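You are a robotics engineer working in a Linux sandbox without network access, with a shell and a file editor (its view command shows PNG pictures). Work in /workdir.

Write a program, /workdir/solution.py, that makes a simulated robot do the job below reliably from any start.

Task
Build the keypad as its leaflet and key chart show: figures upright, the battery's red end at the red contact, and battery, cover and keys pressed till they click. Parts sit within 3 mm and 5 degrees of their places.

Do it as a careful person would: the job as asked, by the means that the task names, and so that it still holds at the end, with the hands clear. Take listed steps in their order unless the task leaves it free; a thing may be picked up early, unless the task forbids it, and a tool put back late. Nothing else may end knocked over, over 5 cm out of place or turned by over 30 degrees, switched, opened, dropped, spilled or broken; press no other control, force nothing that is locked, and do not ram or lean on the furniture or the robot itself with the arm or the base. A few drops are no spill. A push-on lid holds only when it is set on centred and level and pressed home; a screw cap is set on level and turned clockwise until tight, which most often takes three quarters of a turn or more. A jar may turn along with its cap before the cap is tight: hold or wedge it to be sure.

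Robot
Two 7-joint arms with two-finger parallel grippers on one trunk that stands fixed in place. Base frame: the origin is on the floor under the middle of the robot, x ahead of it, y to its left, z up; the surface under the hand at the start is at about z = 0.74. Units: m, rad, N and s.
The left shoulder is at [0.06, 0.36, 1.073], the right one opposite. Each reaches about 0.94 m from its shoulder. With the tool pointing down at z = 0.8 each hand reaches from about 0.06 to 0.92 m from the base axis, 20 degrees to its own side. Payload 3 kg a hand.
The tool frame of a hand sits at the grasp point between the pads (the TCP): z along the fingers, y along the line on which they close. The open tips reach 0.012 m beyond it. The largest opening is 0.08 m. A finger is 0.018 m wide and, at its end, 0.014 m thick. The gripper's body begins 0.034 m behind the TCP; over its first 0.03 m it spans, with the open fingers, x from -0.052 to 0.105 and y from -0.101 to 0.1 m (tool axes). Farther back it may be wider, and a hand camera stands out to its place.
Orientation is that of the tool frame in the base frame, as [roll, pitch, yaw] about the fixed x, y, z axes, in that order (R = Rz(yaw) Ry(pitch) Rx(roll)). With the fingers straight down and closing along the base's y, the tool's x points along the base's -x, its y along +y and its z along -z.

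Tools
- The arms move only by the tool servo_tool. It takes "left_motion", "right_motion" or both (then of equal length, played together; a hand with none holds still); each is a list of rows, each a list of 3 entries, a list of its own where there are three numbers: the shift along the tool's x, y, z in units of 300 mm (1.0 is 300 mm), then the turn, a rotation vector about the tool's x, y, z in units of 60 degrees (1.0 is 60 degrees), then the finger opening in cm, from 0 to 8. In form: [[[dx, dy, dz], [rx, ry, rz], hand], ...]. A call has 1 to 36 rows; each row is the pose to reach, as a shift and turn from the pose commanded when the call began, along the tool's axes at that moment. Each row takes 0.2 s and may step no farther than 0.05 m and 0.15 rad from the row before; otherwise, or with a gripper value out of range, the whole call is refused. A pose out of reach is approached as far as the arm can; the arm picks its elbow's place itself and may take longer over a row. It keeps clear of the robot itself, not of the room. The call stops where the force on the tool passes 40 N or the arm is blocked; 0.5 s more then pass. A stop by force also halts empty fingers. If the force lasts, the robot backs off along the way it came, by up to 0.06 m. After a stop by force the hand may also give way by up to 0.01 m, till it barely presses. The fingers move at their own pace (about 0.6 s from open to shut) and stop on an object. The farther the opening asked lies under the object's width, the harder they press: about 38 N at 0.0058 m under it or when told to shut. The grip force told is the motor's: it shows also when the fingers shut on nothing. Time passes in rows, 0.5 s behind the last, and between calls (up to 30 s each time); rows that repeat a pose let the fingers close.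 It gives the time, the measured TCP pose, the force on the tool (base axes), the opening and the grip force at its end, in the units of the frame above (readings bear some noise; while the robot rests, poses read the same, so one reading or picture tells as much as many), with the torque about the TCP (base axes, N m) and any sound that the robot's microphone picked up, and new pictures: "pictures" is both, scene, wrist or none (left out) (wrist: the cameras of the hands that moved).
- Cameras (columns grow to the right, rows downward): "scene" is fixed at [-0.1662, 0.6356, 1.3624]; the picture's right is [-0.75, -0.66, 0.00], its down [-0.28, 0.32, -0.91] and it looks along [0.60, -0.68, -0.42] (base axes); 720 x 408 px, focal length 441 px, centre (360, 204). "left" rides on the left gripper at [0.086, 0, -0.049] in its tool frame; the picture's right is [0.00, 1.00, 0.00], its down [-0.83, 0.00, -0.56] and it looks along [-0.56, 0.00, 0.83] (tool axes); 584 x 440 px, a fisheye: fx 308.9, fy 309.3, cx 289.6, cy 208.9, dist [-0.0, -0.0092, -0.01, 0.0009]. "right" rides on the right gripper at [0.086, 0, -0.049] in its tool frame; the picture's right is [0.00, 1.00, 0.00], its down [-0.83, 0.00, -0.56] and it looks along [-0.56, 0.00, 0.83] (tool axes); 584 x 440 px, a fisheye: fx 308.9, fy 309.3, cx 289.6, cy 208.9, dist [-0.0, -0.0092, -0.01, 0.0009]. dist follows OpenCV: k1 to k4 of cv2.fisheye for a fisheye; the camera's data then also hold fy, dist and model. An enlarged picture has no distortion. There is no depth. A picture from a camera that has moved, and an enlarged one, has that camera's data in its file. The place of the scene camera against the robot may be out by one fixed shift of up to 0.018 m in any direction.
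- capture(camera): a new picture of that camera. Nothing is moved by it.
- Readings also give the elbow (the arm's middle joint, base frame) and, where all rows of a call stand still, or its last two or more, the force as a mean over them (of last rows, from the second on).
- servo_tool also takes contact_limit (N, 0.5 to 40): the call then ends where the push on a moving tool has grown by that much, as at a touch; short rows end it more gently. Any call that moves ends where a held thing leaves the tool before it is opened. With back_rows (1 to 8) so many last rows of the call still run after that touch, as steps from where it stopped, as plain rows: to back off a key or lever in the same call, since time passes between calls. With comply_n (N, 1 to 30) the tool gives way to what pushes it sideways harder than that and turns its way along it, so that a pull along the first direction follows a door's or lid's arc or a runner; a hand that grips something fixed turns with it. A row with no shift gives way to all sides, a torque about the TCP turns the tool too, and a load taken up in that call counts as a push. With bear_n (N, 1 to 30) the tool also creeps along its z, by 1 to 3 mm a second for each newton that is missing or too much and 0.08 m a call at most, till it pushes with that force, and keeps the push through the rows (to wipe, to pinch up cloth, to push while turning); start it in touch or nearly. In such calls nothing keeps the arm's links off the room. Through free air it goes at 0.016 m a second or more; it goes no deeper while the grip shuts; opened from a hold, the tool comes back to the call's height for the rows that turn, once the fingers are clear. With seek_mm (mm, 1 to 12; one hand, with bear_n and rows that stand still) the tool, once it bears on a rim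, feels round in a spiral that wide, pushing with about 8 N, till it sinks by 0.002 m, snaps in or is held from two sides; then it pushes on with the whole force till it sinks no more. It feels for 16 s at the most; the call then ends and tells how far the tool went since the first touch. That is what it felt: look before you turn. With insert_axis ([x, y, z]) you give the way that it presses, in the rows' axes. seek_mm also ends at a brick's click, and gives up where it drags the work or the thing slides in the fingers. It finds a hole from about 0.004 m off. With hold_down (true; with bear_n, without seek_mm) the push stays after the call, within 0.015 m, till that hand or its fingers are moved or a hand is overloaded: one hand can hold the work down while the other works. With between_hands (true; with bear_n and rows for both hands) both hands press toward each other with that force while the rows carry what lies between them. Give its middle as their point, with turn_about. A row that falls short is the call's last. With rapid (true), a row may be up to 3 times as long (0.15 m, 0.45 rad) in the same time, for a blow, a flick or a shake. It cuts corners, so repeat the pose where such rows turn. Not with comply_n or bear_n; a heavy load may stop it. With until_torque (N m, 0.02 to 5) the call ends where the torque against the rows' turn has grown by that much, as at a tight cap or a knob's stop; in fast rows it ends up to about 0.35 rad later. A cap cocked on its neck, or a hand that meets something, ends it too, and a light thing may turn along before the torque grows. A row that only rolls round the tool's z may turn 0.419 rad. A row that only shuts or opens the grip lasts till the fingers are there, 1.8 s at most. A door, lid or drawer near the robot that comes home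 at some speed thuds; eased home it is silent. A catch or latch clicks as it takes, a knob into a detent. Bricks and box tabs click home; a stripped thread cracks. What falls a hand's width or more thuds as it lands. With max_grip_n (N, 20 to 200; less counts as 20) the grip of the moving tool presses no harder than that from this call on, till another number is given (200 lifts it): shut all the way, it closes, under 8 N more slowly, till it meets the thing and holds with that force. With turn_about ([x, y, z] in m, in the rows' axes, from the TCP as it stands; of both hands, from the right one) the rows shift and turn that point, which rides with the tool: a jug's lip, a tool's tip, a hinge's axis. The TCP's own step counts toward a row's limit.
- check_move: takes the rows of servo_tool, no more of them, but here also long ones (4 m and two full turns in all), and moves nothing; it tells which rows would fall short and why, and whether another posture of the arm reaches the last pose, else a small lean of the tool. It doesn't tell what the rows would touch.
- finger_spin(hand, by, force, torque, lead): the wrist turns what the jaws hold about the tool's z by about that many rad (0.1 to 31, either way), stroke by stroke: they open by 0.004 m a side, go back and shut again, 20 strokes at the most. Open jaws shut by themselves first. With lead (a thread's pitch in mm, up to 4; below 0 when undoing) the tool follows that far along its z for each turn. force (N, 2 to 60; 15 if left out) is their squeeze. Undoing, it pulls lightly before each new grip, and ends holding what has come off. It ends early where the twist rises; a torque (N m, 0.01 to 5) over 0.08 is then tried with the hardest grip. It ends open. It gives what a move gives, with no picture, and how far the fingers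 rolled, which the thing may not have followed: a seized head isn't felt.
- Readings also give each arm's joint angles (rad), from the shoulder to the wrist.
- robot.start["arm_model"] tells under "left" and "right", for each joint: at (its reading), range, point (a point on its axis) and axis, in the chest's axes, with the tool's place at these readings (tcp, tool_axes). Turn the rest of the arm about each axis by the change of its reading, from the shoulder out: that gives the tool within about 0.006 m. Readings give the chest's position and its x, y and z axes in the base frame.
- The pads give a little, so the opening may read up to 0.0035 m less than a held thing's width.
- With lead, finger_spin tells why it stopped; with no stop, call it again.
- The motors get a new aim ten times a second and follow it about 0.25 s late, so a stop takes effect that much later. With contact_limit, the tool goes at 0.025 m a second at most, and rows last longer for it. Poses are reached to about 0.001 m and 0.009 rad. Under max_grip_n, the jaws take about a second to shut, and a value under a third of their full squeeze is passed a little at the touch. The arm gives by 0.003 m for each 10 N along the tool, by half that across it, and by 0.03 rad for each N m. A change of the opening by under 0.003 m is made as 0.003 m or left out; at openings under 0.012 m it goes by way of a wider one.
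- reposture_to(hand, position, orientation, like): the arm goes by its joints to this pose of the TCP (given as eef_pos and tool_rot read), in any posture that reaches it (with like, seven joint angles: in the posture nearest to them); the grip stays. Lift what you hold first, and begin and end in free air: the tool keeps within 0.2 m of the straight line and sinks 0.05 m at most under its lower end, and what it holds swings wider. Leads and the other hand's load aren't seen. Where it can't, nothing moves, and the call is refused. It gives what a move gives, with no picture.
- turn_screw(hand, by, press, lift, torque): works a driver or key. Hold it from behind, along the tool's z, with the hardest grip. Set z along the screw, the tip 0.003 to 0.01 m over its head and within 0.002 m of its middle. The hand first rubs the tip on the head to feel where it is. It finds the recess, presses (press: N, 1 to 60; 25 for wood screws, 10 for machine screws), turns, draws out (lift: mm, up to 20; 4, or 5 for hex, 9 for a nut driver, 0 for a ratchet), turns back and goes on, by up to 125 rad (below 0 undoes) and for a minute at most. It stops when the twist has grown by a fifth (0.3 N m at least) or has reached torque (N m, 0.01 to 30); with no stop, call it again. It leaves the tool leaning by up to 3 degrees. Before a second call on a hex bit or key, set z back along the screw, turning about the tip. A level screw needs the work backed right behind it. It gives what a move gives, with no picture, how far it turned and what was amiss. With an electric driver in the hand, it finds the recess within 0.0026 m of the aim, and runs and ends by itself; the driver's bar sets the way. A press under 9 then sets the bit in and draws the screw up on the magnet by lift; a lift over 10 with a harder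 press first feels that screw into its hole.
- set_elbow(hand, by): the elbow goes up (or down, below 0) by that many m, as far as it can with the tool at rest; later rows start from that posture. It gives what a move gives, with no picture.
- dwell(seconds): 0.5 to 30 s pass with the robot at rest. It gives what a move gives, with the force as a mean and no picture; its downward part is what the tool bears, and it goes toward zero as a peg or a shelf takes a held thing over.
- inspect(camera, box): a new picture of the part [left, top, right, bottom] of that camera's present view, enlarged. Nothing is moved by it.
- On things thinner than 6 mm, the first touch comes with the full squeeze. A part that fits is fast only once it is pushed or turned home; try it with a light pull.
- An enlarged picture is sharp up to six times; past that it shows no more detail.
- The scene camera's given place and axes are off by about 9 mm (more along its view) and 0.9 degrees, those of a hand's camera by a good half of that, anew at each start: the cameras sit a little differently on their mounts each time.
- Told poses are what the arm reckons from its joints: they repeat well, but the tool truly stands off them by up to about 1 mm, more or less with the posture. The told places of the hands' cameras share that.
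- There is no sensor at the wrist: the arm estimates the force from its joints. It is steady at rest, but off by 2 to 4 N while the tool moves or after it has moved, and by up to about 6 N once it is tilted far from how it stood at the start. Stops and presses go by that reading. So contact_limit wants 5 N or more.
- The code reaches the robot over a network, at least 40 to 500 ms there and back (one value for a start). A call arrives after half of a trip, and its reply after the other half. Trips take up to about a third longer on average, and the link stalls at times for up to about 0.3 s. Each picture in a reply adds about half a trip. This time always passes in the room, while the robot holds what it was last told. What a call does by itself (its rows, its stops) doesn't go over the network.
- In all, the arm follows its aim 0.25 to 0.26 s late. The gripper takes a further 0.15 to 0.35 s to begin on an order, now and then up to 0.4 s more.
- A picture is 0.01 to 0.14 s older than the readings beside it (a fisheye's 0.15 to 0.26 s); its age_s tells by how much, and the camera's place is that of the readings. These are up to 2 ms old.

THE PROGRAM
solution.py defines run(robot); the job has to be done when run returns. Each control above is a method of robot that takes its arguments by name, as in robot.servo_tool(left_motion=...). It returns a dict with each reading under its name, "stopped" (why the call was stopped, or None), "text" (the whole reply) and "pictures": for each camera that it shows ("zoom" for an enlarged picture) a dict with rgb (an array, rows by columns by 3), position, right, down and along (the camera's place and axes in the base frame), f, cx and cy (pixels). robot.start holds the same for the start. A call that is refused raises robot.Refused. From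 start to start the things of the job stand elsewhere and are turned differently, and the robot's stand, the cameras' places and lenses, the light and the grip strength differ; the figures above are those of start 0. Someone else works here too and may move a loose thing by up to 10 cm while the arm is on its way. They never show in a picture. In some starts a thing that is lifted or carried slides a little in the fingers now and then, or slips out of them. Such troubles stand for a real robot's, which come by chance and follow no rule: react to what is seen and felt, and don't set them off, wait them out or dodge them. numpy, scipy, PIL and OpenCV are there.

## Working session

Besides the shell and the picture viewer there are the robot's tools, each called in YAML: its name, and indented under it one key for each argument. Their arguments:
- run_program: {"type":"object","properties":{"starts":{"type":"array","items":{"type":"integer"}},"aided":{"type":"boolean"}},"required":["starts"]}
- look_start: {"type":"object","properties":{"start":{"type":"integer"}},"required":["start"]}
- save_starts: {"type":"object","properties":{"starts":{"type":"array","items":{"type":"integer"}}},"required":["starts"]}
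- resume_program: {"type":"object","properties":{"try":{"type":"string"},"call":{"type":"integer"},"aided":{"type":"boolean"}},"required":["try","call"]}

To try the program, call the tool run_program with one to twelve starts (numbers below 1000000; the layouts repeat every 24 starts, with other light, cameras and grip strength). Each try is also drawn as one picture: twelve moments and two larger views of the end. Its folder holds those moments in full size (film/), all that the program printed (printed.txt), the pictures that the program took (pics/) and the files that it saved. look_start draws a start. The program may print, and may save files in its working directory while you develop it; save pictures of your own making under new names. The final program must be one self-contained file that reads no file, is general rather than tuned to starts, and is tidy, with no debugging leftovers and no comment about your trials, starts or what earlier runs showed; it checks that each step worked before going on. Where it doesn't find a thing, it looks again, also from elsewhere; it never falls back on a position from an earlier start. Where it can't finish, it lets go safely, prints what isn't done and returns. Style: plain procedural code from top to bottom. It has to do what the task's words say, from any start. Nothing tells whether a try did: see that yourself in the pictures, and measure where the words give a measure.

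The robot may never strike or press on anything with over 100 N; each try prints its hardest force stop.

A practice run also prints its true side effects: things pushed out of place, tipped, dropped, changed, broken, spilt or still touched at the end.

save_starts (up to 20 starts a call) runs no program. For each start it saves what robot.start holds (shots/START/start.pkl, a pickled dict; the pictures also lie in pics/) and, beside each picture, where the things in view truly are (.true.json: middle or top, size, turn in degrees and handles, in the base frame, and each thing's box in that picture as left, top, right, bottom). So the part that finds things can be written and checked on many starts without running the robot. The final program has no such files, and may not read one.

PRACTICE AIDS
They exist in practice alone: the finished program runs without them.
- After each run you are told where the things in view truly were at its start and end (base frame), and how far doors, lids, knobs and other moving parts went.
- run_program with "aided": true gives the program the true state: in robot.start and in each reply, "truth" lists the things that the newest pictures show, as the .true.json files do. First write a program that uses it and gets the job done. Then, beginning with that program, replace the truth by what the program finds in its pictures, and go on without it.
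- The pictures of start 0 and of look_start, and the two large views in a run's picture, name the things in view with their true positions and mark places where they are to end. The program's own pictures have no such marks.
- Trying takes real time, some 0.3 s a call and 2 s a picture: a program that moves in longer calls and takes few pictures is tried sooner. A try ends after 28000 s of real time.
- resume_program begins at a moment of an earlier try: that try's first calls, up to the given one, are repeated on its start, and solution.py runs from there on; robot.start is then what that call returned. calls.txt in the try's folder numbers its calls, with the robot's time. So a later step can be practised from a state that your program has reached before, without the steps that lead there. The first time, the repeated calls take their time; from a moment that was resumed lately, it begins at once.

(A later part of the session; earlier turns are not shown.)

```bash
cd /workdir; ls runs; wc -l src/* dev/*; cat src/p1_shapes.py src/p2_arm.py
```

```text
002_start1
004_start0
005_start0
006_start0
007_start0
008_start0
009_start0
010_start0
011_start0
012_start0
013_start0
014_start0
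015_start0
015_start1
015_start20
016_start1
016_start15
016_start20
016_start21
016_start4
016_start9
017_start0
018_start23
019_start17
020_start0
021_start0
022_start1
022_start17
022_start2
022_start20
022_start3
022_start4
022_start5
022_start6
     242 src/p1_shapes.py
     222 src/p2_arm.py
     253 src/p3_eye.py
     273 src/p4_survey.py
     159 src/p5_plan.py
     275 src/p6_work.py
       0 dev/XL.pkl
       0 dev/XR.pkl
      10 dev/aid.py
      61 dev/base.py
      17 dev/e1.py
      31 dev/e10.py
      31 dev/e2.py
      31 dev/e3.py
      48 dev/e4.py
      21 dev/e5.py
      42 dev/e6.py
      23 dev/e7.py
      28 dev/e8.py
      10 dev/e9.py
      10 dev/ed.py
      85 dev/ef.py
      62 dev/ef2.py
    8628 dev/faces.pkl
      39 dev/hook0.py
      30 dev/hook1.py
      28 dev/hook2.py
      19 dev/hookbase.py
      81 dev/hooklog.py
      40 dev/lib.py
   10962 dev/m.png
    8561 dev/m2.png
       2 dev/mk.sh
      16 dev/mont.py
      12 dev/o1.txt
      12 dev/o2.txt
      15 dev/pm.py
      12 dev/sheet.py
   16636 dev/sheet0.png
   15870 dev/sheet1.png
   16656 dev/sheet2.png
   15864 dev/sheet3.png
      10 dev/sv.py
      28 dev/t.py
       5 dev/t1.py
      53 dev/t10.py
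      24 dev/t11.py
      23 dev/t12.py
       4 dev/t13.py
      29 dev/t14.py
      45 dev/t2.py
      25 dev/t3.py
      17 dev/t4.py
       5 dev/t5.py
      25 dev/t6.py
      30 dev/t7.py
      30 dev/t8.py
      36 dev/t9.py
      25 dev/vis.py
   95831 total
"""Builds the keypad in the leaflet's order: board, battery, cover, then the keys row by row.

Lengths are in mm and angles in rad. A pose is a 4 x 4 matrix, a box is (x0, x1, y0, y1, z0, z1).
A part's own frame has x toward the display, y to the left and z up, as it sits in the keypad.
Parts are found by their colours in wide pictures and measured by fitting their edges in close ones.
"""
from itertools import islice, product

import cv2
import numpy as np
from scipy import ndimage
from scipy.spatial.transform import Rotation

inv, norm, PI = np.linalg.inv, np.linalg.norm, np.pi


# ------------------------------------------------------------------------------------- geometry

def shift(x=0, y=0, z=0):
    pose = np.eye(4)
    pose[:3, 3] = x, y, z
    return pose


def turn(x=0, y=0, z=0):
    """The pose that turns by this rotation vector."""
    pose = np.eye(4)
    pose[:3, :3] = cv2.Rodrigues(np.array([x, y, z], float))[0]
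    return pose


def turn_of(pose):
    return Rotation.from_matrix(pose[:3, :3]).as_rotvec()


def carry(pose, points):
    return np.asarray(points, float) @ pose[:3, :3].T + pose[:3, 3]


def unit(vectors):
    return vectors / (norm(vectors, axis=-1, keepdims=True) + 1e-12)


def wrap(angle):
    return (angle + PI) % (2 * PI) - PI


def nudged(pose, step):
    """The pose shifted by step[:3] and turned about its own origin by step[3:], in base axes."""
    moved = turn(*step[3:]) @ pose
    moved[:3, 3] = pose[:3, 3] + step[:3]
    return moved


def offset(pose, other):
    """The step that takes a pose to another."""
    return np.r_[other[:3, 3] - pose[:3, 3], turn_of(other @ inv(pose))]


def near(pose, other, distance, angle):
    step = offset(pose, other)
    return norm(step[:3]) < distance and norm(step[3:]) < angle


def corners(box, margin=0):
    return np.array(list(product(*np.reshape(box, (3, 2)) + (-margin, margin))), float)


def skin(boxes, spacing):
    """Points all over the faces of the boxes."""
    points = []
    for box in boxes:
        low, high = np.reshape(box, (3, 2)).T
        grid = np.array(list(product(*[np.linspace(a, b, int((b - a) / spacing) + 2) for a, b in zip(low, high)])))
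        points.append(grid[((grid == low) | (grid == high)).any(axis=1)])
    return np.vstack(points)


def mirrored(boxes):
    """The boxes and their mirror images in y."""
    return [twin for x0, x1, y0, y1, z0, z1 in boxes for twin in ((x0, x1, y0, y1, z0, z1), (x0, x1, -y1, -y0, z0, z1))]


# ---------------------------------------------------------------------------------------- shapes
# An edge point is a row: place, direction, the normals of its two faces, the radius of its
# rounding, and whether it also shows where both faces are in view (else only as an outline).

def box_edges(box, radius, spacing, foot=False, crease=False):
    core = np.reshape(box, (3, 2)) + (radius, -radius)
    axes, rows = np.eye(3), []
    for a, i, j in product(range(3), (0, 1), (0, 1)):
        b, c = (a + 1) % 3, (a + 2) % 3
        first, second = axes[b] * (2 * i - 1), axes[c] * (2 * j - 1)
        length = core[a, 1] - core[a, 0]
        count = int(length / spacing + 0.6) if foot or (first + second)[2] >= 0 else 0
        for k in range(count):
            place = axes[a] * (core[a, 0] + length * (0.1 + 0.8 * (k + 0.5) / count))
            place += axes[b] * core[b, i] + axes[c] * core[c, j]
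            rows.append(np.r_[place, axes[a], first, second, radius, crease])
    return rows


def painted_line(start, end, normal, count):
    start, end = np.array(start, float), np.array(end, float)
    return [np.r_[start + s * (end - start), unit(end - start), normal, normal, 0, 1]
            for s in np.linspace(0.1, 0.9, count)]


def painted_ring(x, y, z, radius, count):
    return [np.r_[x + radius * np.cos(a), y + radius * np.sin(a), z, -np.sin(a), np.cos(a), 0, 0, 0, 1, 0, 0, 1, 0, 1]
            for a in np.arange(count) * 2 * PI / count]


def shape(boxes, edges, inset, handles=()):
    """A part's boxes and edges. A handle is a box to grip, the axes to close along, the depths of grip and a cost."""
    boxes = np.array(boxes, float)
    bounds = np.c_[boxes[:, ::2].min(axis=0), boxes[:, 1::2].max(axis=0)].ravel()
    return dict(boxes=boxes, cores=boxes + inset * np.array([1, -1] * 3), bounds=bounds, edges=np.array(edges),
                skin=skin(boxes, 6), handles=handles)


def case_shape():
    walls = mirrored([(-86, 86, 48, 52, 0, 36)]) + [(-86, -82, -52, 52, 0, 36), (82, 86, -52, 52, 0, 36)]
    edges = box_edges((-86, 86, -52, 52, 0, 36), 1.7, 8, foot=True)
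    for wall in walls:
        inward = -unit(corners(wall).mean(axis=0) * (1, 1, 0))
        edges += [row for row in box_edges(wall, 1.7, 9) if (row[6:9] + row[9:12]) @ (inward + (0, 0, 1)) > 1.9]
    for side, z in ((-1, 15), (1, 27.2)):
        edges += painted_line((-86, -45, z), (-86, 45, z), (-1, 0, 0), 8)
        edges += painted_line((-86, 44.9 * side, 15), (-86, 44.9 * side, 27.2), (-1, 0, 0), 4)
        edges += painted_ring(-62, 34 * side, 10.7, 6, 6) + painted_ring(64, 37 * side, 10.7, 6, 6)
    return shape([(-86, 86, -52, 52, 0, 11)] + walls, edges, 0.9)


def board_shape():
    plate, display, chip = (-75, 75, -44, 44, 0, 1.6), (46.7, 66.9, -26.9, 26.9, 0, 23), (-35, -25, -12, 12, 0, 4.5)
    contacts = mirrored([(3.1, 18.9, 25.6, 30, 0, 15.6)])
    clips = mirrored([(0.8, 3.6, 16.2, 22, 0, 13.1), (18.5, 21.3, 16.2, 22, 0, 13.1)])
    edges = box_edges(plate, 0.3, 8, foot=True) + box_edges(display, 0.4, 6, crease=True) + box_edges(chip, 0.3, 7)
    for box in contacts + clips:
        edges += box_edges(box, 0.45, 4.5)
    for k in range(9):
        edges += painted_ring(-46.8, 26.5 - 6.02 * k, 1.6, 1.76, 4)
    for x, y in ((-63.2, 34), (-63.2, -34), (62.8, -37)):
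        edges += painted_ring(x, y, 1.6, 2.9, 6)
    handles = [(display, 'y', (13, 9), 0), (display, 'x', (13, 9), 0.3), ((3.1, 18.9, -30, 30, 0, 15.6), 'y', (6, 4.5), 0.8)]
    return shape([plate, display, chip] + contacts + clips, edges, 0.3, handles)


def battery_shape():
    """The red end points along -y."""
    edges = box_edges((-6.9, 6.9, -28.5, 30, -6.9, 6.9), 6.9, 3, foot=True)
    for angle in np.arange(16) * PI / 8:
        out, along = np.array([np.cos(angle), 0, np.sin(angle)]), np.array([-np.sin(angle), 0, np.cos(angle)])
        edges.append(np.r_[6.9 * out + (0, -9, 0), along, out, out, 0, 1])
        edges.append(np.r_[6.1 * out + (0, -22.7, 0), along, out, 0, -1, 0, 0.8, 0])
        edges.append(np.r_[6.1 * out + (0, 24.2, 0), along, out, 0, 1, 0, 0.8, 0])
    body = (-7, 7, -25, 25, -7, 7)
    handles = [((-7, 7, y - 1, y + 1, -7, 7), 'x', (11.5, 10), abs(y) / 10) for y in (0, 5, -5, 14, -14)]
    return shape([body], edges, 2.3, handles + [(body, 'y', (11.5, 10), 0.5)])


def cover_shape():
    plate, window = (-85.6, 85.6, -51.8, 51.8, 6.1, 9), (46.1, 70.1, -28.9, 28.9, 8, 21.6)
    stems = [(x - 4.14, x + 4.14, y - 4.14, y + 4.14, 8, 20) for x, y in product(ROWS, COLUMNS)]
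    edges = box_edges(plate, 1.3, 9, foot=True) + box_edges(window, 0.9, 9)
    for stem in stems:
        edges += box_edges(stem, 1.3, 3)
    handles = [((x - 4, x + 4, -31.1, 31.1, 8, 20), 'y', (8,), abs(x) / 80) for x in ROWS]
    handles += [((x - 35.1, x + 4.1, y - 4, y + 4, 8, 20), 'x', (8,), 0.3 + abs(x - 15) / 80 + abs(y) / 30)
                for x, y in product(ROWS[:3], COLUMNS)]
    handles += [(window, 'xy', (10.5,), 0.8)]
    return shape([plate, window] + stems, edges, 0.65, handles)


def key_shape():
    box = (-9, 9, -10, 10, -7.37, 7.37)
    return shape([box], box_edges(box, 0.3, 2.2, foot=True, crease=True), 0.3, [(box, 'xyz', (5.5, 4.5, 9, 12, 3.5), 0)])


ROWS, COLUMNS = (24, -7, -38, -69), (27, 0, -27)
KEYS = tuple('7894561230C=')
PARTS = ('board', 'battery', 'cover') + KEYS
BIG = ('case', 'board', 'cover')
SHAPES = dict(case=case_shape(), board=board_shape(), battery=battery_shape(), cover=cover_shape(), key=key_shape())

# What each part sits on, and its pose there when it is home.
SEATS = dict(board=('case', shift(1.2, 0, 11)), battery=('board', shift(11, 0, 10)), cover=('case', shift(0, 0, 30)))
SEATS.update({key: ('cover', shift(x, y, 18.4)) for key, (x, y) in zip(KEYS, product(ROWS, COLUMNS))})

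# The keys' figures, each as 24 rows of 16 dots that lie 0.65 mm apart.
FIGURES = {
    '7': '0000000000001ff81ff800380030007000e000e001c001c0038003800380070007000700000000000000000000000000',
    '8': '00000000000007e00ff01c781c381c381c700fe007e01e701c383c381c381c381ff00fe0000000000000000000000000',
    '9': '00000000000007e00ff01e701c381c381c381c381e780ff807b8003800381e700ff007e00000000000003ffc3ffc0000',
    '4': '00000000000000f001f001f003f0077006700e701c70187038703ffc3ffc007000700070000000000000000000000000',
    '5': '0000000000001ff01ff01c001c001c001cc01ff01ff81c380038003808381c381ff00fe0018000000000000000000000',
    '6': '00000000000003e00ff00e701c301c001c001ff01ff01c381c381c381c381e380ff007e00000000000003ffc3ffc0000',
    '1': '00000000000001c007c00fc00dc001c001c001c001c001c001c001c001c001c01ffc1ffc000000000000000000000000',
    '2': '00000000000007e00ff01e781c380038007800f001e003c007800f001e001c001ff81ff8000000000000000000000000',
    '3': '00000000000007e00ff01e781c380038007003e003e001f0003800381c381e780ff007e0000000000000000000000000',
    '0': '00000000000007e00ff00e701c381c381c381c381c381c381c381c381c380e700ff007e0000000000000000000000000',
    'C': '00000000000003e00ff81ffc3c1e380c700070007000700070007800380e3c1e1ffc0ff8008000000000000000000000',
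    '=': '00000000000000000000000000003ff83ff800000000000000003ff83ff8000000000000000000000000000000000000',
}

# The hand in the tool frame. A finger's y counts from its pad's face.
DOWN = np.diag([-1.0, 1, -1, 1])
TIP = 12.4
FINGER = [(-9, 9, 0, 14.4, -4.4, TIP), (-10.5, 10.5, 2, 19, -9, -4.4), (-10.5, 10.5, 5, 23, -15, -9),
          (-10.5, 10.5, 8, 26, -34, -15)]
PALM = [(-17, 17, -103, 103, -48, -34), (-23, 23, -103, 103, -64, -48), (-33, 33, -103, 103, -110, -64),
        (-52, -23, -16, 16, -85, -45), (23, 112, -15, 15, -85, -57), (73, 93, -15, 15, -57, -44)]
WRIST = [(-55, 55, -55, 55, -260, -110)]
FINGER_SKIN, PALM_SKIN = skin(FINGER, 3.5), np.vstack([skin(PALM, 9), skin(PALM[::3], 3), skin(WRIST, 25)])


def kind(name):
    return name if name in SHAPES else 'key'


def bottom(name, pose):
    return carry(pose, SHAPES[kind(name)]['skin'])[:, 2].min()


def hand_boxes(opening):
    return np.array(mirrored(np.add(FINGER, np.array([0, 0, 1, 1, 0, 0]) * opening / 2)) + PALM + WRIST)


def hand_skin(opening):
    finger = FINGER_SKIN + (0, opening / 2, 0)
    return np.vstack([finger, finger * (1, -1, 1), PALM_SKIN])


def finger_shape(opening):
    """The lines on the fingers that their own camera sees."""
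    edges = []
    for side in (1, -1):
        for y0, z0, y1, z1, count in ((9.35, -5, 9.35, 8.5, 8), (14.3, -5, 14.3, 7.5, 6), (2, 9.6, 12, 9.6, 10)):
            start, end = (9, side * (opening / 2 + y0), z0), (9, side * (opening / 2 + y1), z1)
            edges += painted_line(start, end, (1, 0, 0), count)
    return shape([(-1, 1, -1, 1, -40, -38)], edges, 0)


# ------------------------------------------------------------------------------ what is known now

HANDS = ('left', 'right')
SIDE = dict(left=1, right=-1)
OTHER = dict(left='right', right='left')
MAP = (300, -750, 1000, 1500)   # the plan of the bench: its corner (x, y) and its size
TALLEST = 55                    # no loose thing stands higher over the mat, so only lower moves need to feel their way

link = {}       # the robot, its newest readings and the count of clicks heard
jaws = {}       # the opening that each hand was told
mount = {}      # each hand camera's pose in its tool frame
tint = {}       # the mat's colour as each hand camera shows it
bench = {}      # the mat's height and outline, and what stands on and around it
where = {}      # the pose of every part that lies somewhere
held = {}       # for a hand that carries a part: its name and the tool's pose in its frame
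built = []      # the parts that are home


class Trouble(Exception):
    """A step did not go as planned."""


def call(control, **arguments):
    try:
        reply = getattr(link['robot'], control)(**arguments)
    except link['robot'].Refused as refusal:
        raise Trouble(f'{control} was refused: {refusal}') from refusal
    heard = [line for line in reply['text'].splitlines() if line.startswith('heard')]
    link['clicks'] += any('snap' in line or 'click' in line for line in heard)
    if 'left_eef_pos' in reply:
        link['readings'] = reply
    return reply


def tool(hand):
    pose = shift(*1000 * np.array(link['readings'][hand + '_eef_pos']))
    pose[:3, :3] = Rotation.from_euler('xyz', link['readings'][hand + '_tool_rot']).as_matrix()
    return pose


def opening(hand):
    return 1000 * link['readings'][hand + '_opening']


def lying():
    """The poses of all parts, those in a hand included."""
    return {**where, **{name: tool(hand) @ inv(grip) for hand, (name, grip) in held.items()}}


def seat(name):
    base, pose = SEATS[name]
    return where[base] @ pose


def note_pose(name, pose):
    """Keeps a part's new pose; what is built moves as one."""
    if name in built and name in where:
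        step = pose @ inv(where[name])
        where.update({member: step @ where[member] for member in built})
    where[name] = pose


# ----------------------------------------------------------------------------------- moving a hand

def posture(hand, pose):
    """The tool's yaw within the wrist's range, how far that is from mid-range, its lean, and the arm's stretch."""
    arm = pose[:3, 3] - link['chest'] - (60, 360 * SIDE[hand], 0)
    upright = pose @ DOWN
    middle = np.arctan2(arm[1], arm[0]) - SIDE[hand] * PI / 4
    twist = wrap(np.arctan2(upright[1, 0] - upright[0, 1], upright[0, 0] + upright[1, 1]) - middle)
    wrist = arm - 207 * pose[:3, 2]
    along = wrist @ pose[:3, 2]
    stretch = np.hypot(along, norm(wrist - along * pose[:3, 2]) - 88)
    return middle + twist, twist, turn(z=-middle - twist) @ upright, stretch


def strain(hand, pose):
    """The cost of holding a pose; infinite where the arm cannot."""
    _, twist, _, stretch = posture(hand, pose)
    if stretch > 716 or abs(twist) > 2.8:
        return np.inf
    return max(0, stretch - 695) / 40 + max(0, abs(twist) - 2.2)


def sweep(hand, poses, step):
    """Poses along straight lines through the given ones, the wrist turning within its range."""
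    path = []
    for start, end in zip(poses, poses[1:]):
        ends = []
        for pose in (start, end):
            yaw, _, lean, _ = posture(hand, pose)
            ends.append(np.r_[pose[:3, 3], turn_of(lean), yaw])
        change = ends[1] - ends[0]
        count = int(max(norm(change[:3]) / step, (norm(change[3:6]) + abs(change[6])) / 0.13)) + 1
        for k in range(1, count + 1):
            now = ends[0] + change * k / count
            path.append(shift(*now[:3]) @ turn(z=now[6]) @ turn(*now[3:6]) @ DOWN)
    return path


def move(hand, *poses, step=42, rest=0, **options):
    """Moves through the poses. Tells whether the hand got there."""
    path = sweep(hand, [tool(hand), *poses], step)
    path += path[-1:] * rest
    for first in range(0, len(path), 22):
        steps = [inv(tool(hand)) @ pose for pose in path[first:first + 22]]
        rows = [[(s[:3, 3] / 300).tolist(), (turn_of(s) * 3 / PI).tolist(), float(jaws[hand]) / 10] for s in steps]
        stopped = call('servo_tool', **{hand + '_motion': rows}, **options)['stopped']
        if hand in held and opening(hand) < 9:
            raise Trouble(f'{held.pop(hand)[0]} slipped out of the {hand} hand')
        if stopped or not near(tool(hand), path[first + len(rows) - 1], 6, 0.03):
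            return False
    return True


def feel(hand, pose, force=10, step=5):
    """A slow move that ends at a touch. Tells whether the hand got there untouched."""
    return move(hand, pose, step=step, contact_limit=force)


def settle(hand, pose):
    """Makes up for what a move has left over."""
    for _ in range(3):
        if not near(tool(hand), pose, 0.4, 0.008):
            move(hand, pose, step=8, rest=1)


def set_jaws(hand, width):
    jaws[hand] = width
    call('servo_tool', **{hand + '_motion': [[[0, 0, 0], [0, 0, 0], float(width) / 10]]}, max_grip_n=30)


def cells(points):
    """The rows and columns of points in the plan of the bench."""
    index = np.clip(np.rint(points[..., :2] - MAP[:2]).astype(int), 0, np.array(MAP[2:]) - 1)
    return index[..., 0], index[..., 1]


def disc(radius):
    return cv2.getStructuringElement(cv2.MORPH_ELLIPSE, (2 * int(radius) + 1,) * 2)


def relief(margin, parts, hands=(), low=np.inf):
    """The heights of the bench with these parts and hands, widened by the margin. Beside the mat it may be as deep as low."""
    heights = np.full(MAP[2:], min(bench['level'], low), np.float32)
    things = [bench['mat']] + bench['rests'] + [(pose, SHAPES[kind(name)]['boxes']) for name, pose in parts.items()]
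    things += [(tool(hand), hand_boxes(opening(hand))) for hand in hands]
    outlines = [carry(pose, corners(box)) for pose, boxes in things for box in boxes]
    for points in sorted(outlines, key=lambda points: points[:, 2].max()):
        cv2.fillConvexPoly(heights, cv2.convexHull(np.int32(np.c_[cells(points)[::-1]])), points[:, 2].max())
    return cv2.dilate(np.maximum(heights, bench['clutter']), disc(margin))


def airspace(hand, margin):
    """The heights above which this hand may move fast."""
    others = {name: pose for name, pose in lying().items() if hand not in held or name != held[hand][0]}
    return np.maximum(relief(margin, others, [OTHER[hand]]), bench['level'] + TALLEST)


def headroom(pose, points, heights):
    """How far the points could sink from this pose before they touch."""
    points = carry(pose, points)
    return (points[:, 2] - heights[cells(points)]).min()


def bulk(hand):
    """Points all over the hand and its load, in the tool frame."""
    if hand not in held:
        return np.vstack([hand_skin(opening(hand)), hand_skin(jaws[hand])])
    name, grip = held[hand]
    return np.vstack([hand_skin(opening(hand)), carry(inv(grip), SHAPES[kind(name)]['skin'])])


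def hover(hand, pose):
    """The pose raised into free air."""
    return shift(z=max(0, 10 - headroom(pose, bulk(hand), airspace(hand, 9)))) @ pose


def lift(hand):
    """Raises the hand straight up into free air."""
    for _ in range(4):
        goal = hover(hand, tool(hand))
        if near(tool(hand), goal, 4, 1):
            return
        move(hand, goal, step=12)
    raise Trouble(f'the {hand} hand could not rise')


def at_height(pose, z):
    return shift(z=max(0, z - pose[2, 3])) @ pose


def travel(hand, goal):
    """Goes to a pose by the lowest clear way: straight, or up, across and down, if need be by way of the bench's front."""
    lift(hand)
    start, points, heights = tool(hand), bulk(hand), airspace(hand, 9)
    best, best_room = None, 0
    for detour, rise in product((False, True), (0, 10, 20, 40, 60, 90, 130, 180, 250)):
        level = min(start[2, 3], goal[2, 3]) + rise
        way = [at_height(start, level), at_height(goal, level)]
        if detour:
            way[1:1] = [nudged(end, np.r_[600 - end[0, 3], 150 * SIDE[hand] - end[1, 3], 0, 0, 0, 0]) for end in way]
        path = sweep(hand, way, 12)
        if max(posture(hand, pose)[3] for pose in path) > 720:
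            continue
        room = min(headroom(pose, points, heights) for pose in way[:1] + path)
        if room > best_room:
            best, best_room = way, room
        if room > 5:
            break
    if best is None:
        raise Trouble(f'no clear way for the {hand} hand')
    if not move(hand, *best, goal, step=28 if hand in held else 42, rest=2):
        raise Trouble(f'the {hand} hand did not get where it was sent')


def park(hand):
    home = shift(430, 440 * SIDE[hand], 1060) @ DOWN
    if not near(tool(hand), home, 30, 4):
        travel(hand, home)
```

```bash
cd /workdir; cat src/p3_eye.py src/p5_plan.py
```

```text
# ---------------------------------------------------------------------------------------- seeing

# How far a fit may stray from its guess: in x, y and z, and in turn about them.
KNOWN = np.array([20, 20, 1.5, 0.02, 0.02, 0.5])
LOOSE = np.array([20, 20, 8, 0.3, 0.3, 0.5])
IN_HAND = np.array([0.3, 0.6, 0.5, 0.02, 0.03, 0.02])     # along the tool's axes
SURE = dict(case=0.45, board=0.45, battery=0.35, cover=0.45, key=0.5)   # the share of edges that a fit must find


def camera(view):
    return view['tool'] @ mount[view['hand']]


def pixels(view, points):
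    """Where points given in the camera's frame lie in the picture."""
    return view['f'] * points[..., :2] / np.maximum(points[..., 2:], 1) + view['centre']


def sample(image, places):
    places = places.astype(np.float32)
    return cv2.remap(image, places[..., 0], places[..., 1], cv2.INTER_LINEAR, borderMode=cv2.BORDER_REPLICATE)


def zoom(hand, points):
    """An enlarged picture of these points from the hand's camera."""
    lens = link['lens'][hand]
    seen = carry(inv(tool(hand) @ mount[hand]), points)
    places = lens['f'] * np.arctan2(norm(seen[:, :2], axis=1), seen[:, 2])[:, None] * unit(seen[:, :2])
    size = np.array(lens['rgb'].shape[1::-1]) - 1
    places = np.clip(places + (lens['cx'], lens['cy']), 0, size)
    half = np.clip(np.ptp(places, axis=0).max(), 90, size.min() - 10) / 2
    middle = np.clip((places.min(axis=0) + places.max(axis=0)) / 2, half, size - half)
    picture = call('inspect', camera=hand, box=[int(v) for v in (*middle - half, *middle + half)])['pictures']['zoom']
    return dict(hand=hand, tool=tool(hand), opening=opening(hand), rgb=picture['rgb'], f=picture['f'], blurred={},
                centre=np.array([picture['cx'], picture['cy']]) - 0.5,
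                hands=[(tool(h), hand_boxes(opening(h))[:-4 if h == hand else None]) for h in HANDS])


def blurred(view, level):
    if level not in view['blurred']:
        view['blurred'][level] = cv2.GaussianBlur(np.sqrt(view['rgb'] / np.float32(255)), (0, 0), 0.8 * 2 ** level)
    return view['blurred'][level]


def solids(things):
    """Pairs of a pose and its boxes, as arrays with a row for each box."""
    return (np.concatenate([np.tile(inv(pose), (len(boxes), 1, 1)) for pose, boxes in things]),
            np.concatenate([boxes for _, boxes in things]))


def blocked(points, eye, screens):
    """For each box and point, whether the box hides the point from the eye."""
    frames, boxes = screens
    start = points @ frames[:, :3, :3].transpose(0, 2, 1) + frames[:, None, :3, 3]
    way = (frames[:, :3, :3] @ eye + frames[:, :3, 3])[:, None] - start + 1e-9
    first, second = (boxes[:, None, ::2] - start) / way, (boxes[:, None, 1::2] - start) / way
    enter, leave = np.minimum(first, second).max(axis=2), np.maximum(first, second).min(axis=2)
    return (leave > np.maximum(enter, 0)) & (enter < 1)


def screens_for(view, points, names):
    """The boxes of the hands and of the other parts that stand between the camera and these points."""
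    others = [(pose, SHAPES[kind(name)]['cores']) for name, pose in lying().items() if name not in names]
    frames, boxes = solids(view['hands'] + others)
    matter = blocked(points, camera(view)[:3, 3], (frames, boxes)).any(axis=1)
    return frames[matter], boxes[matter]


def trace(view, form, pose, reach, screens=None):
    """Seeks the shape's visible edges in the picture, up to reach from where this pose puts them.

    Gives the edge points, for each the normal of the plane through the camera in which it was found, and its weight.
    """
    lens = camera(view)
    edges, eye = form['edges'], carry(inv(pose), lens[:3, 3])
    toward = unit(eye - edges[:, :3])
    a, b = (toward * edges[:, 6:9]).sum(axis=1), (toward * edges[:, 9:12]).sum(axis=1)
    shows = (a * b < 0) | (np.minimum(a, b) > 0.15) & (edges[:, 13] > 0)
    edges, a, b = edges[shows], a[shows, None], b[shows, None]
    outward = np.where(a * b < 0, abs(b) * edges[:, 6:9] + abs(a) * edges[:, 9:12], edges[:, 6:9] + edges[:, 9:12])
    points = edges[:, :3] + edges[:, 12:13] * unit(outward)
    relative = inv(lens) @ pose
    seen = carry(relative, points)
    places = pixels(view, seen)
    shows = (seen[:, 2] > 20) & (places.min(axis=1) > 4) & (places < np.array(view['rgb'].shape[1::-1]) - 5).all(axis=1)
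    shows &= ~blocked(points, eye, (np.eye(4)[None], form['cores'])).any(axis=0)
    if screens is not None:
        shows &= ~blocked(carry(pose, points), lens[:3, 3], screens).any(axis=0)
    if not shows.any():
        return np.zeros((0, 3)), np.zeros((0, 3)), np.zeros(0)
    points, seen, places = points[shows], seen[shows], places[shows]
    along = unit(pixels(view, seen + 0.1 * edges[shows, 3:6] @ relative[:3, :3].T) - places)
    across = along[:, ::-1] * (1, -1)
    pitch = max(0.4, reach * view['f'] / np.median(seen[:, 2]) / 8)
    steps = np.arange(-10, 11)
    line = places[:, None] + pitch * steps[:, None] * across[:, None]
    image = blurred(view, int(np.clip(np.log2(pitch) + 0.5, 0, 3)))
    profile = sum(sample(image, line + k * max(1.5, pitch) * along[:, None]) for k in (-1, 0, 1)) / 3
    slope = norm(profile[:, 2:] - profile[:, :-2], axis=2) / min(1, pitch)
    peaks = slope[:, 1:-1] * (slope[:, 1:-1] >= np.maximum(slope[:, :-2], slope[:, 2:]))
    best = (peaks * np.exp(-(steps[2:-2] / 8) ** 2)).argmax(axis=1)
    before, top, after = (slope[np.arange(len(best)), best + k] for k in range(3))
    fine = np.clip(0.5 * (before - after) / np.minimum(before - 2 * top + after, -1e-9), -0.5, 0.5)
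    found = places + (pitch * (steps[best + 2] + fine))[:, None] * across
    planes = unit(np.c_[across, -((found - view['centre']) * across).sum(axis=1) / view['f']])
    return points, planes, np.clip(peaks[np.arange(len(best)), best] / 0.045 - 0.15, 0, 1)


def pulls(view, pose, traced):
    """How far each traced point is off, and how that changes with a step of the part and of the camera."""
    points, planes, weights = traced
    lens = camera(view)
    seen, normals = carry(inv(lens) @ pose, points), planes @ lens[:3, :3].T
    by_part = np.c_[normals, np.cross(points @ pose[:3, :3].T, normals)]
    return (seen * planes).sum(axis=1), weights, by_part, -np.c_[planes, np.cross(seen, planes)]


def correction(errors, weights, slopes, scale, stiffness, strayed):
    """One robust least-squares step, held back toward the first guess."""
    weighted = slopes.T * weights / (1 + (errors / scale) ** 2) / (2 * scale) ** 2
    return -np.linalg.solve(weighted @ slopes + stiffness, weighted @ errors + stiffness @ strayed)


def fit(views, form, guess, pose, reaches, stiffness, screens):
    """Draws the pose onto the edges in the views. Gives it with the share of its edges that were found there."""
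    grain = max(0.22, 0.6 * min(norm(camera(view)[:3, 3] - guess[:3, 3]) / view['f'] for view in views))
    for reach in reaches:
        traced = [trace(view, form, pose, reach * grain, screen) for view, screen in zip(views, screens)]
        for share in (0.5, 0.25, 0.2):
            rows = [pulls(view, pose, edges) for view, edges in zip(views, traced)]
            errors, weights, slopes, _ = (np.concatenate(column) for column in zip(*rows))
            step = correction(errors, weights, slopes, share * reach * grain, stiffness, offset(guess, pose))
            pose, errors = nudged(pose, step), errors + slopes @ step
    return pose, (weights * np.exp(-(errors / (grain * max(1, reach / 4))) ** 2)).sum() / max(len(errors), 20)


def best_fit(views, form, guesses, slack, names, axes=np.eye(4), reach=20):
    """The best pose of a shape from several guesses. The slack is given along the axes; names are the parts it stands for."""
    frame = np.kron(np.eye(2), axes[:3, :3])
    stiffness = frame @ np.diag(slack ** -2.0) @ frame.T
    around = carry(guesses[0], np.vstack([form['skin'][::3], 1.5 * form['skin'][::3]]))
    screens = [screens_for(view, around, names) for view in views]
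    rough = [(*fit(views, form, guess, guess, (reach, reach * 0.6, 7), stiffness, screens), guess) for guess in guesses]
    rough.sort(key=lambda result: -result[1])
    fine = [fit(views, form, guess, pose, (7, 5, 3, 3), stiffness, screens) for pose, _, guess in rough[:4]]
    return max(fine, key=lambda result: result[1])


def scattered(pose, spread, yaws=(0,), rings=1):
    """Guesses around a pose, the pose itself first."""
    steps = spread * np.array(sorted(range(-rings, rings + 1), key=abs))
    return [nudged(pose, np.array([x, y, 0, 0, 0, yaw])) for yaw, x, y in product(yaws, steps, steps)]


def with_riders(name):
    """The shape of a part together with the small parts that are home on it, and the names of them all."""
    riders = [rider for rider in built if rider not in BIG and SEATS[rider][0] == name]
    form = dict(SHAPES[kind(name)])
    for rider in riders:
        place, other = SEATS[rider][1][:3, 3], SHAPES[kind(rider)]
        form['edges'] = np.vstack([form['edges'], other['edges'][::2] + np.r_[place, np.zeros(11)]])
        form['cores'] = np.vstack([form['cores'], other['cores'] + np.repeat(place, 2)])
    return form, [name] + riders


def outline(name, margin=6):
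    return carry(lying()[name], corners(SHAPES[kind(name)]['bounds'], margin))


def measure(view, name, slack, guesses=None):
    """Fits a lying part anew. Tells whether it was there."""
    form, names = with_riders(name)
    for starts, reach in (([where[name]], 10), (guesses or scattered(where[name], 3), 20))[bool(guesses):]:
        pose, score = best_fit([view], form, starts, slack, names, reach=reach)
        if score > SURE[kind(name)] + 0.12:
            break
    if score > SURE[kind(name)]:
        note_pose(name, pose)
    return score > SURE[kind(name)]


def viewpoints(hands, target, distance, yaw, lean, names):
    """Hands and poses from which their cameras see the target, those nearest to this distance, yaw and lean first."""
    things = [(pose, SHAPES[kind(name)]['cores']) for name, pose in lying().items() if name not in names]
    screens = solids(things + [(tool(hand), hand_boxes(opening(hand))) for hand in held] + [bench['mat']])
    points, options = carry(shift(*target), corners((-9, 9, -9, 9, 2, 8))), []
    for hand in hands:
        wanted = posture(hand, tool(hand))[0] if yaw is None else yaw
        change = 0.4 * (tool(hand)[0, 3] < tool(OTHER[hand])[0, 3])
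        for swing, tip, back in product(np.arange(-12, 12) * PI / 12, (0, 0.2, -0.2, 0.4, -0.4), (1, 1.2, 1.45)):
            facing = turn(z=wanted + swing) @ turn(y=-lean - tip) @ DOWN
            pose = shift(*target - carry(facing @ mount[hand], back * distance * unit(np.array([0, -0.15, 1])))) @ facing
            cost = abs(swing) * (0.3 if yaw is None else 1) + 1.5 * (abs(tip) + back) + strain(hand, pose) + change
            if cost < np.inf and names:
                cost += 4 * blocked(points, (pose @ mount[hand])[:3, 3], screens).any(axis=0).mean()
            options.append((cost, hand, pose))
    return [(hand, pose) for cost, hand, pose in sorted(options, key=lambda option: option[0]) if cost < np.inf]


def look_from(hands, target, distance, yaw=None, lean=0, names=()):
    """Takes one of the hands to a viewpoint onto the named parts, with the other out of the way. Tells which hand."""
    heights = np.maximum(relief(20, lying(), held), bench['level'] + TALLEST)
    for hand, pose in viewpoints(hands, target, distance, yaw, lean, names):
        if headroom(pose, hand_skin(80), heights) > 10:
            if OTHER[hand] not in held:
                park(OTHER[hand])
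            travel(hand, pose)
            return hand
    raise Trouble('no place to look from')


def calibrate(hand, name):
    """Finds how the hand's camera really sits, from views all round a part and from the fingers in them."""
    form, first, views, traced = SHAPES[name], mount[hand], [], []
    fingers = corners((-9, 9, -45, 45, -5, 12))
    for yaw, lean, width in ((0, 0.2, 80), (0.8, -0.3, 30), (0, -0.35, 55), (-0.9, 0.15, 80), (-2, -0.1, 20)):
        jaws[hand] = width
        look_from([hand], where[name][:3, 3], 215, SIDE[hand] * yaw, lean)
        view = zoom(hand, np.vstack([outline(name, 0), carry(tool(hand), fingers)]))
        guesses = scattered(where[name], 5, (0,) if views else (0, PI), 2)
        pose, score = best_fit([view], form, guesses, LOOSE * (1, 1, 1, 0.1, 0.1, 1), [name], reach=16)
        if score < SURE[name]:
            raise Trouble(f'the {name} is not where it was seen')
        where[name] = where[name] if views else pose
        views.append(view)
        traced.append(trace(view, form, pose, 1, screens_for(view, carry(pose, form['skin']), [name])))
        for scale in (8, 4, 2, 1, 0.5, 0.3):
            adjust_mount(hand, name, first, views, traced, [], scale)
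    for reach in (2.5, 1.5, 1, 0.8):
        tips = [trace(view, finger_shape(view['opening']), view['tool'], reach) for view in views]
        for _ in range(3):
            misfit = adjust_mount(hand, name, first, views, traced, tips, reach / 3)
    if misfit > 0.5:
        mount[hand] = first
        raise Trouble(f'the views of the {name} do not agree')
    link['calibrated'].append(hand)


def adjust_mount(hand, name, first, views, traced, tips, scale):
    """One joint step for the camera's mount and the part's pose. Gives the misfit of the worst view."""
    rows = [pulls(view, where[name], edges) for view, edges in zip(views, traced)]
    for view, edges in zip(views, tips):
        errors, weights, by_part, by_camera = pulls(view, view['tool'], edges)
        rows.append((errors, 4 * weights, 0 * by_part, by_camera))
    errors, weights, by_part, by_camera = (np.concatenate(column) for column in zip(*rows))
    strayed = np.r_[np.zeros(6), offset(np.eye(4), inv(first) @ mount[hand])]
    stiffness = np.diag(np.array([50, 50, 50, 1, 1, 1, 2, 2, 2, 0.01, 0.01, 0.01]) ** -2.0)
    step = correction(errors, weights, np.c_[by_part, by_camera], scale, stiffness, strayed)
    where[name] = nudged(where[name], step[:6])
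    mount[hand] = mount[hand] @ nudged(np.eye(4), step[6:])
    return max(np.median(abs(row[0])) for row in rows[:len(views)])


# -------------------------------------------------------------------------------- choosing a grip
# A hold tells the hand, the tool's pose in the part's frame as it comes (approach) and once the pads have turned
# the part square to them (grip), the width gripped, the opening to come with, and its cost.

LET_GO = dict(board=1, battery=0, cover=1.5, key=6.8)       # how high over its seat a part may be let go

# The grips to try: the tool's leans, its skews against the part's faces, how far in the tips reach, and the
# clearances: between pad and part, beside the hand and under it, with their cost.
PLAIN = dict(leans=np.arange(-6, 7) * 0.147, skews=(0,), reaches=(8,),
             clearances=((5, 4, 1.8, 0), (3.5, 2.5, 1.8, 0.6), (2.2, 1, 1.8, 1.5)))
AWKWARD = dict(leans=np.arange(-30, 31) * 0.03, skews=np.arange(-5, 6) * 0.15, reaches=(8, 2.5),
               clearances=((4, 3, 1.8, 0), (2.5, 1, 1.2, 1), (2.5, 1, -0.7, 2.5)))


def facing(closing, lean):
    """The tool turned to close along this direction, pointing down but for a lean about it."""
    down = unit(closing[2] * closing - (0, 0, 1))
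    pose = np.eye(4)
    pose[:3, :3] = np.c_[np.cross(closing, down), closing, down]
    return pose @ turn(y=lean)


def tip_at(point, attitude):
    """The tool in this attitude with the lowest edge of its fingertips on the point."""
    edge = np.array([-8 * np.clip(20 * attitude[2, 0], -1, 1), 0, TIP])
    return shift(*point - attitude[:3, :3] @ edge) @ attitude


def grips(name, search):
    """Ways to grip a lying part: a cost, the depth of grip, the width gripped, the tool's pose, and the grip."""
    pose, form = where[name], SHAPES[kind(name)]
    for (box, axes, depths, cost), skew in product(form['handles'], search['skews']):
        points, surface = carry(pose, corners(box)), carry(pose, form['skin'])
        middle, half = points.mean(axis=0), np.ptp(corners(box), axis=0)[abs(pose[2, :3]).argmax()] / 2
        squared = shift(*middle) @ turn(z=skew) @ shift(*-middle) @ pose
        for way in (sign * squared[:3, 'xyz'.index(axis)] for axis in axes for sign in (1, -1)):
            if abs(way[2]) > 0.36 or skew and np.ptp(points @ way) > 35:
                continue
            between = surface[abs((surface - middle) @ np.cross(way, (0, 0, 1))) < 15] if skew else points
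            for lean in search['leans']:
                attitude = facing(way, lean)
                for (rank, depth), reach in product(enumerate(depths), search['reaches']):
                    tip = middle + reach * attitude[:3, 2] * (1, 1, 0) + (0, 0, half - depth + 9 * abs(attitude[2, 0]))
                    goal = shift(*tip - way * ((tip - middle) @ way) - TIP * attitude[:3, 2]) @ attitude
                    extra = abs(lean) + 2 * abs(way[2]) + 0.15 * rank + abs(skew) + (8 - reach) * (0.1 + abs(skew))
                    yield cost + extra, depth, np.ptp(between @ way), goal, inv(squared) @ goal


def holds(name, price=lambda hand, grip, depth: 3 - depth / 4, search=PLAIN):
    """The holds that a hand can take without touching anything, cheapest first, with the price of what follows added."""
    options, chance = [], np.random.default_rng(link['troubles'])
    whims = {hand: min(link['troubles'], 3) * 0.4 * chance.normal(size=(3, 3)) for hand in HANDS}
    for (cost, depth, width, pose, grip), hand in product(grips(name, search), HANDS):
        cost += strain(hand, pose)
        if cost < np.inf:
            cost += price(hand, grip, depth) + 0.2 * (tool(hand)[0, 3] < tool(OTHER[hand])[0, 3])
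            options.append((cost + (whims[hand] * pose[:3, :3]).sum(), hand, pose, grip, width))
    reliefs = {margin: relief(margin, where, low=bottom(name, where[name])) for _, margin, _, _ in search['clearances']}
    tries = sorted(product(options, search['clearances']), key=lambda pair: pair[0][0] + pair[1][3])
    for (cost, hand, pose, grip, width), (gap, margin, room, extra) in tries:
        if cost < np.inf and width + 2 * gap < 80 and headroom(pose, hand_skin(width + 2 * gap), reliefs[margin]) > room:
            yield dict(hand=hand, approach=inv(where[name]) @ pose, grip=grip, width=width, opening=width + 2 * gap,
                       cost=cost + extra)


def room_at_seat(name, grip, width, heights):
    """How much lower than it must the hand could still go when it lets the part go onto its seat."""
    points = np.vstack([hand_skin(width), hand_skin(width + 5)])
    return headroom(shift(z=LET_GO[kind(name)]) @ seat(name) @ grip, points, heights)


def all_but(name):
    return {other: pose for other, pose in where.items() if other != name}


def plan_direct(name):
    """A hold with which a hand can take the part straight to its seat, or None."""
    def price(hand, grip, depth):
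        pose = seat(name) @ grip
        eye = (pose @ mount[hand])[2, 3] - pose[2, 3]
        if depth < 4 or eye < 5 and name not in BIG:
            return np.inf
        return strain(hand, pose) + (0 if name in BIG else max(0, 40 - eye) / 25)

    if kind(name) == 'key' and where[name][2, 2] < 0.98:
        return None
    heights = relief(2, all_but(name))
    return next((hold for hold in holds(name, price) if room_at_seat(name, hold['grip'], hold['width'], heights) > 0.9), None)


def at_its_turn(name, question):
    """The answer to a question about a part, supposing the parts before it were home."""
    now = dict(where)
    for earlier in PARTS[:PARTS.index(name)]:
        where[earlier] = seat(earlier)
    answer = question(name)
    where.clear()
    where.update(now)
    return answer


def fallen(name, pose):
    """The pose in which a part comes to rest on the mat when it is let go like this, and the angle that it tips by."""
    axis = abs(pose[2, :3]).argmax() if kind(name) == 'key' else 2
    up = pose[:3, axis] * (np.sign(pose[2, axis]) if kind(name) == 'key' else 1)
    angle = np.arccos(np.clip(up[2], -1, 1))
    pose = nudged(pose, np.r_[0, 0, 0, angle * unit(np.cross(up, (0, 0, 1)))])
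    return shift(z=bench['level'] - bottom(name, pose)) @ pose, angle


def free_places(name):
    """Places on the mat with room for the part, best where both hands reach and the fingers have room too."""
    ground = relief(0, all_but(name), low=0)[::CELL, ::CELL]
    room = CELL * ndimage.distance_transform_edt(abs(ground - bench['level']) < 2)[::8, ::8]
    spare, places = room - SHAPES[kind(name)]['bounds'][1:4:2].min(), GRID[::8, ::8]
    cost = norm(places - (650, 0), axis=2) / 150 - np.minimum(spare, 50) / 15
    return places[spare > 10][np.argsort(cost[spare > 10])[:60]]


def plan_aside(name, options):
    """Of these holds, one to put the part down with, as upright as may be, and the tool's pose for that; or None."""
    turns = []
    for hold, lean in product(options, np.arange(-18, 19) * 0.05):
        part = facing(np.array([0, 1.0, 0]), lean) @ inv(hold['grip'])
        rest, angle = fallen(name, part)
        part = shift(*-part[:2, 3], bench['level'] + 1 - bottom(name, part)) @ part
        if angle < (0.6 if kind(name) == 'key' else 0.2):
            if carry(part @ hold['grip'], hand_skin(hold['opening']))[:, 2].min() > bench['level'] + 2:
                turns.append((hold['cost'] + 6 * (1 - rest[2, 2]) + 3 * angle, hold, part))
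    heights, places, before, checks = relief(5, all_but(name)), free_places(name), where.get(name), 0
    for _, hold, part in sorted(turns, key=lambda option: option[0])[:60]:
        for place, yaw in product(places, sorted(np.arange(-6, 6) * PI / 6, key=abs)):
            goal = shift(*place) @ turn(z=yaw) @ part
            pose = goal @ hold['grip']
            if (strain(hold['hand'], pose) < 0.5 and headroom(goal, SHAPES[kind(name)]['skin'], heights) > 0
                    and headroom(pose, hand_skin(hold['opening']), heights) > 1.8):
                if before is None or name not in PARTS or fallen(name, goal)[0][2, 2] < 0.9 or checks > 25:
                    return hold, pose
                where[name], checks = fallen(name, goal)[0], checks + 1
                direct, where[name] = at_its_turn(name, plan_direct), before
                if direct:
                    return hold, pose
    return None


def plan_press(name, point):
    """A hand and a pose with its shut fingertips on this point of a part."""
    options, heights = [], relief(2, where)
    for hand, yaw, lean in product(HANDS, np.arange(4) * PI / 2, PLAIN['leans']):
        pose = tip_at(carry(where[name], point), facing((seat(name) @ turn(z=yaw))[:3, 1], lean))
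        swing = abs(posture(hand, pose)[0] - posture(hand, tool(hand))[0])
        cost = 3 * abs(lean) + strain(hand, pose) + 0.1 * swing + 0.5 * (tool(hand)[0, 3] < tool(OTHER[hand])[0, 3])
        if cost < np.inf and headroom(pose, hand_skin(0), heights) > -3:
            options.append((cost, hand, pose))
    if not options:
        raise Trouble(f'no hand can press on {name}')
    return min(options, key=lambda option: option[0])[1:]
```

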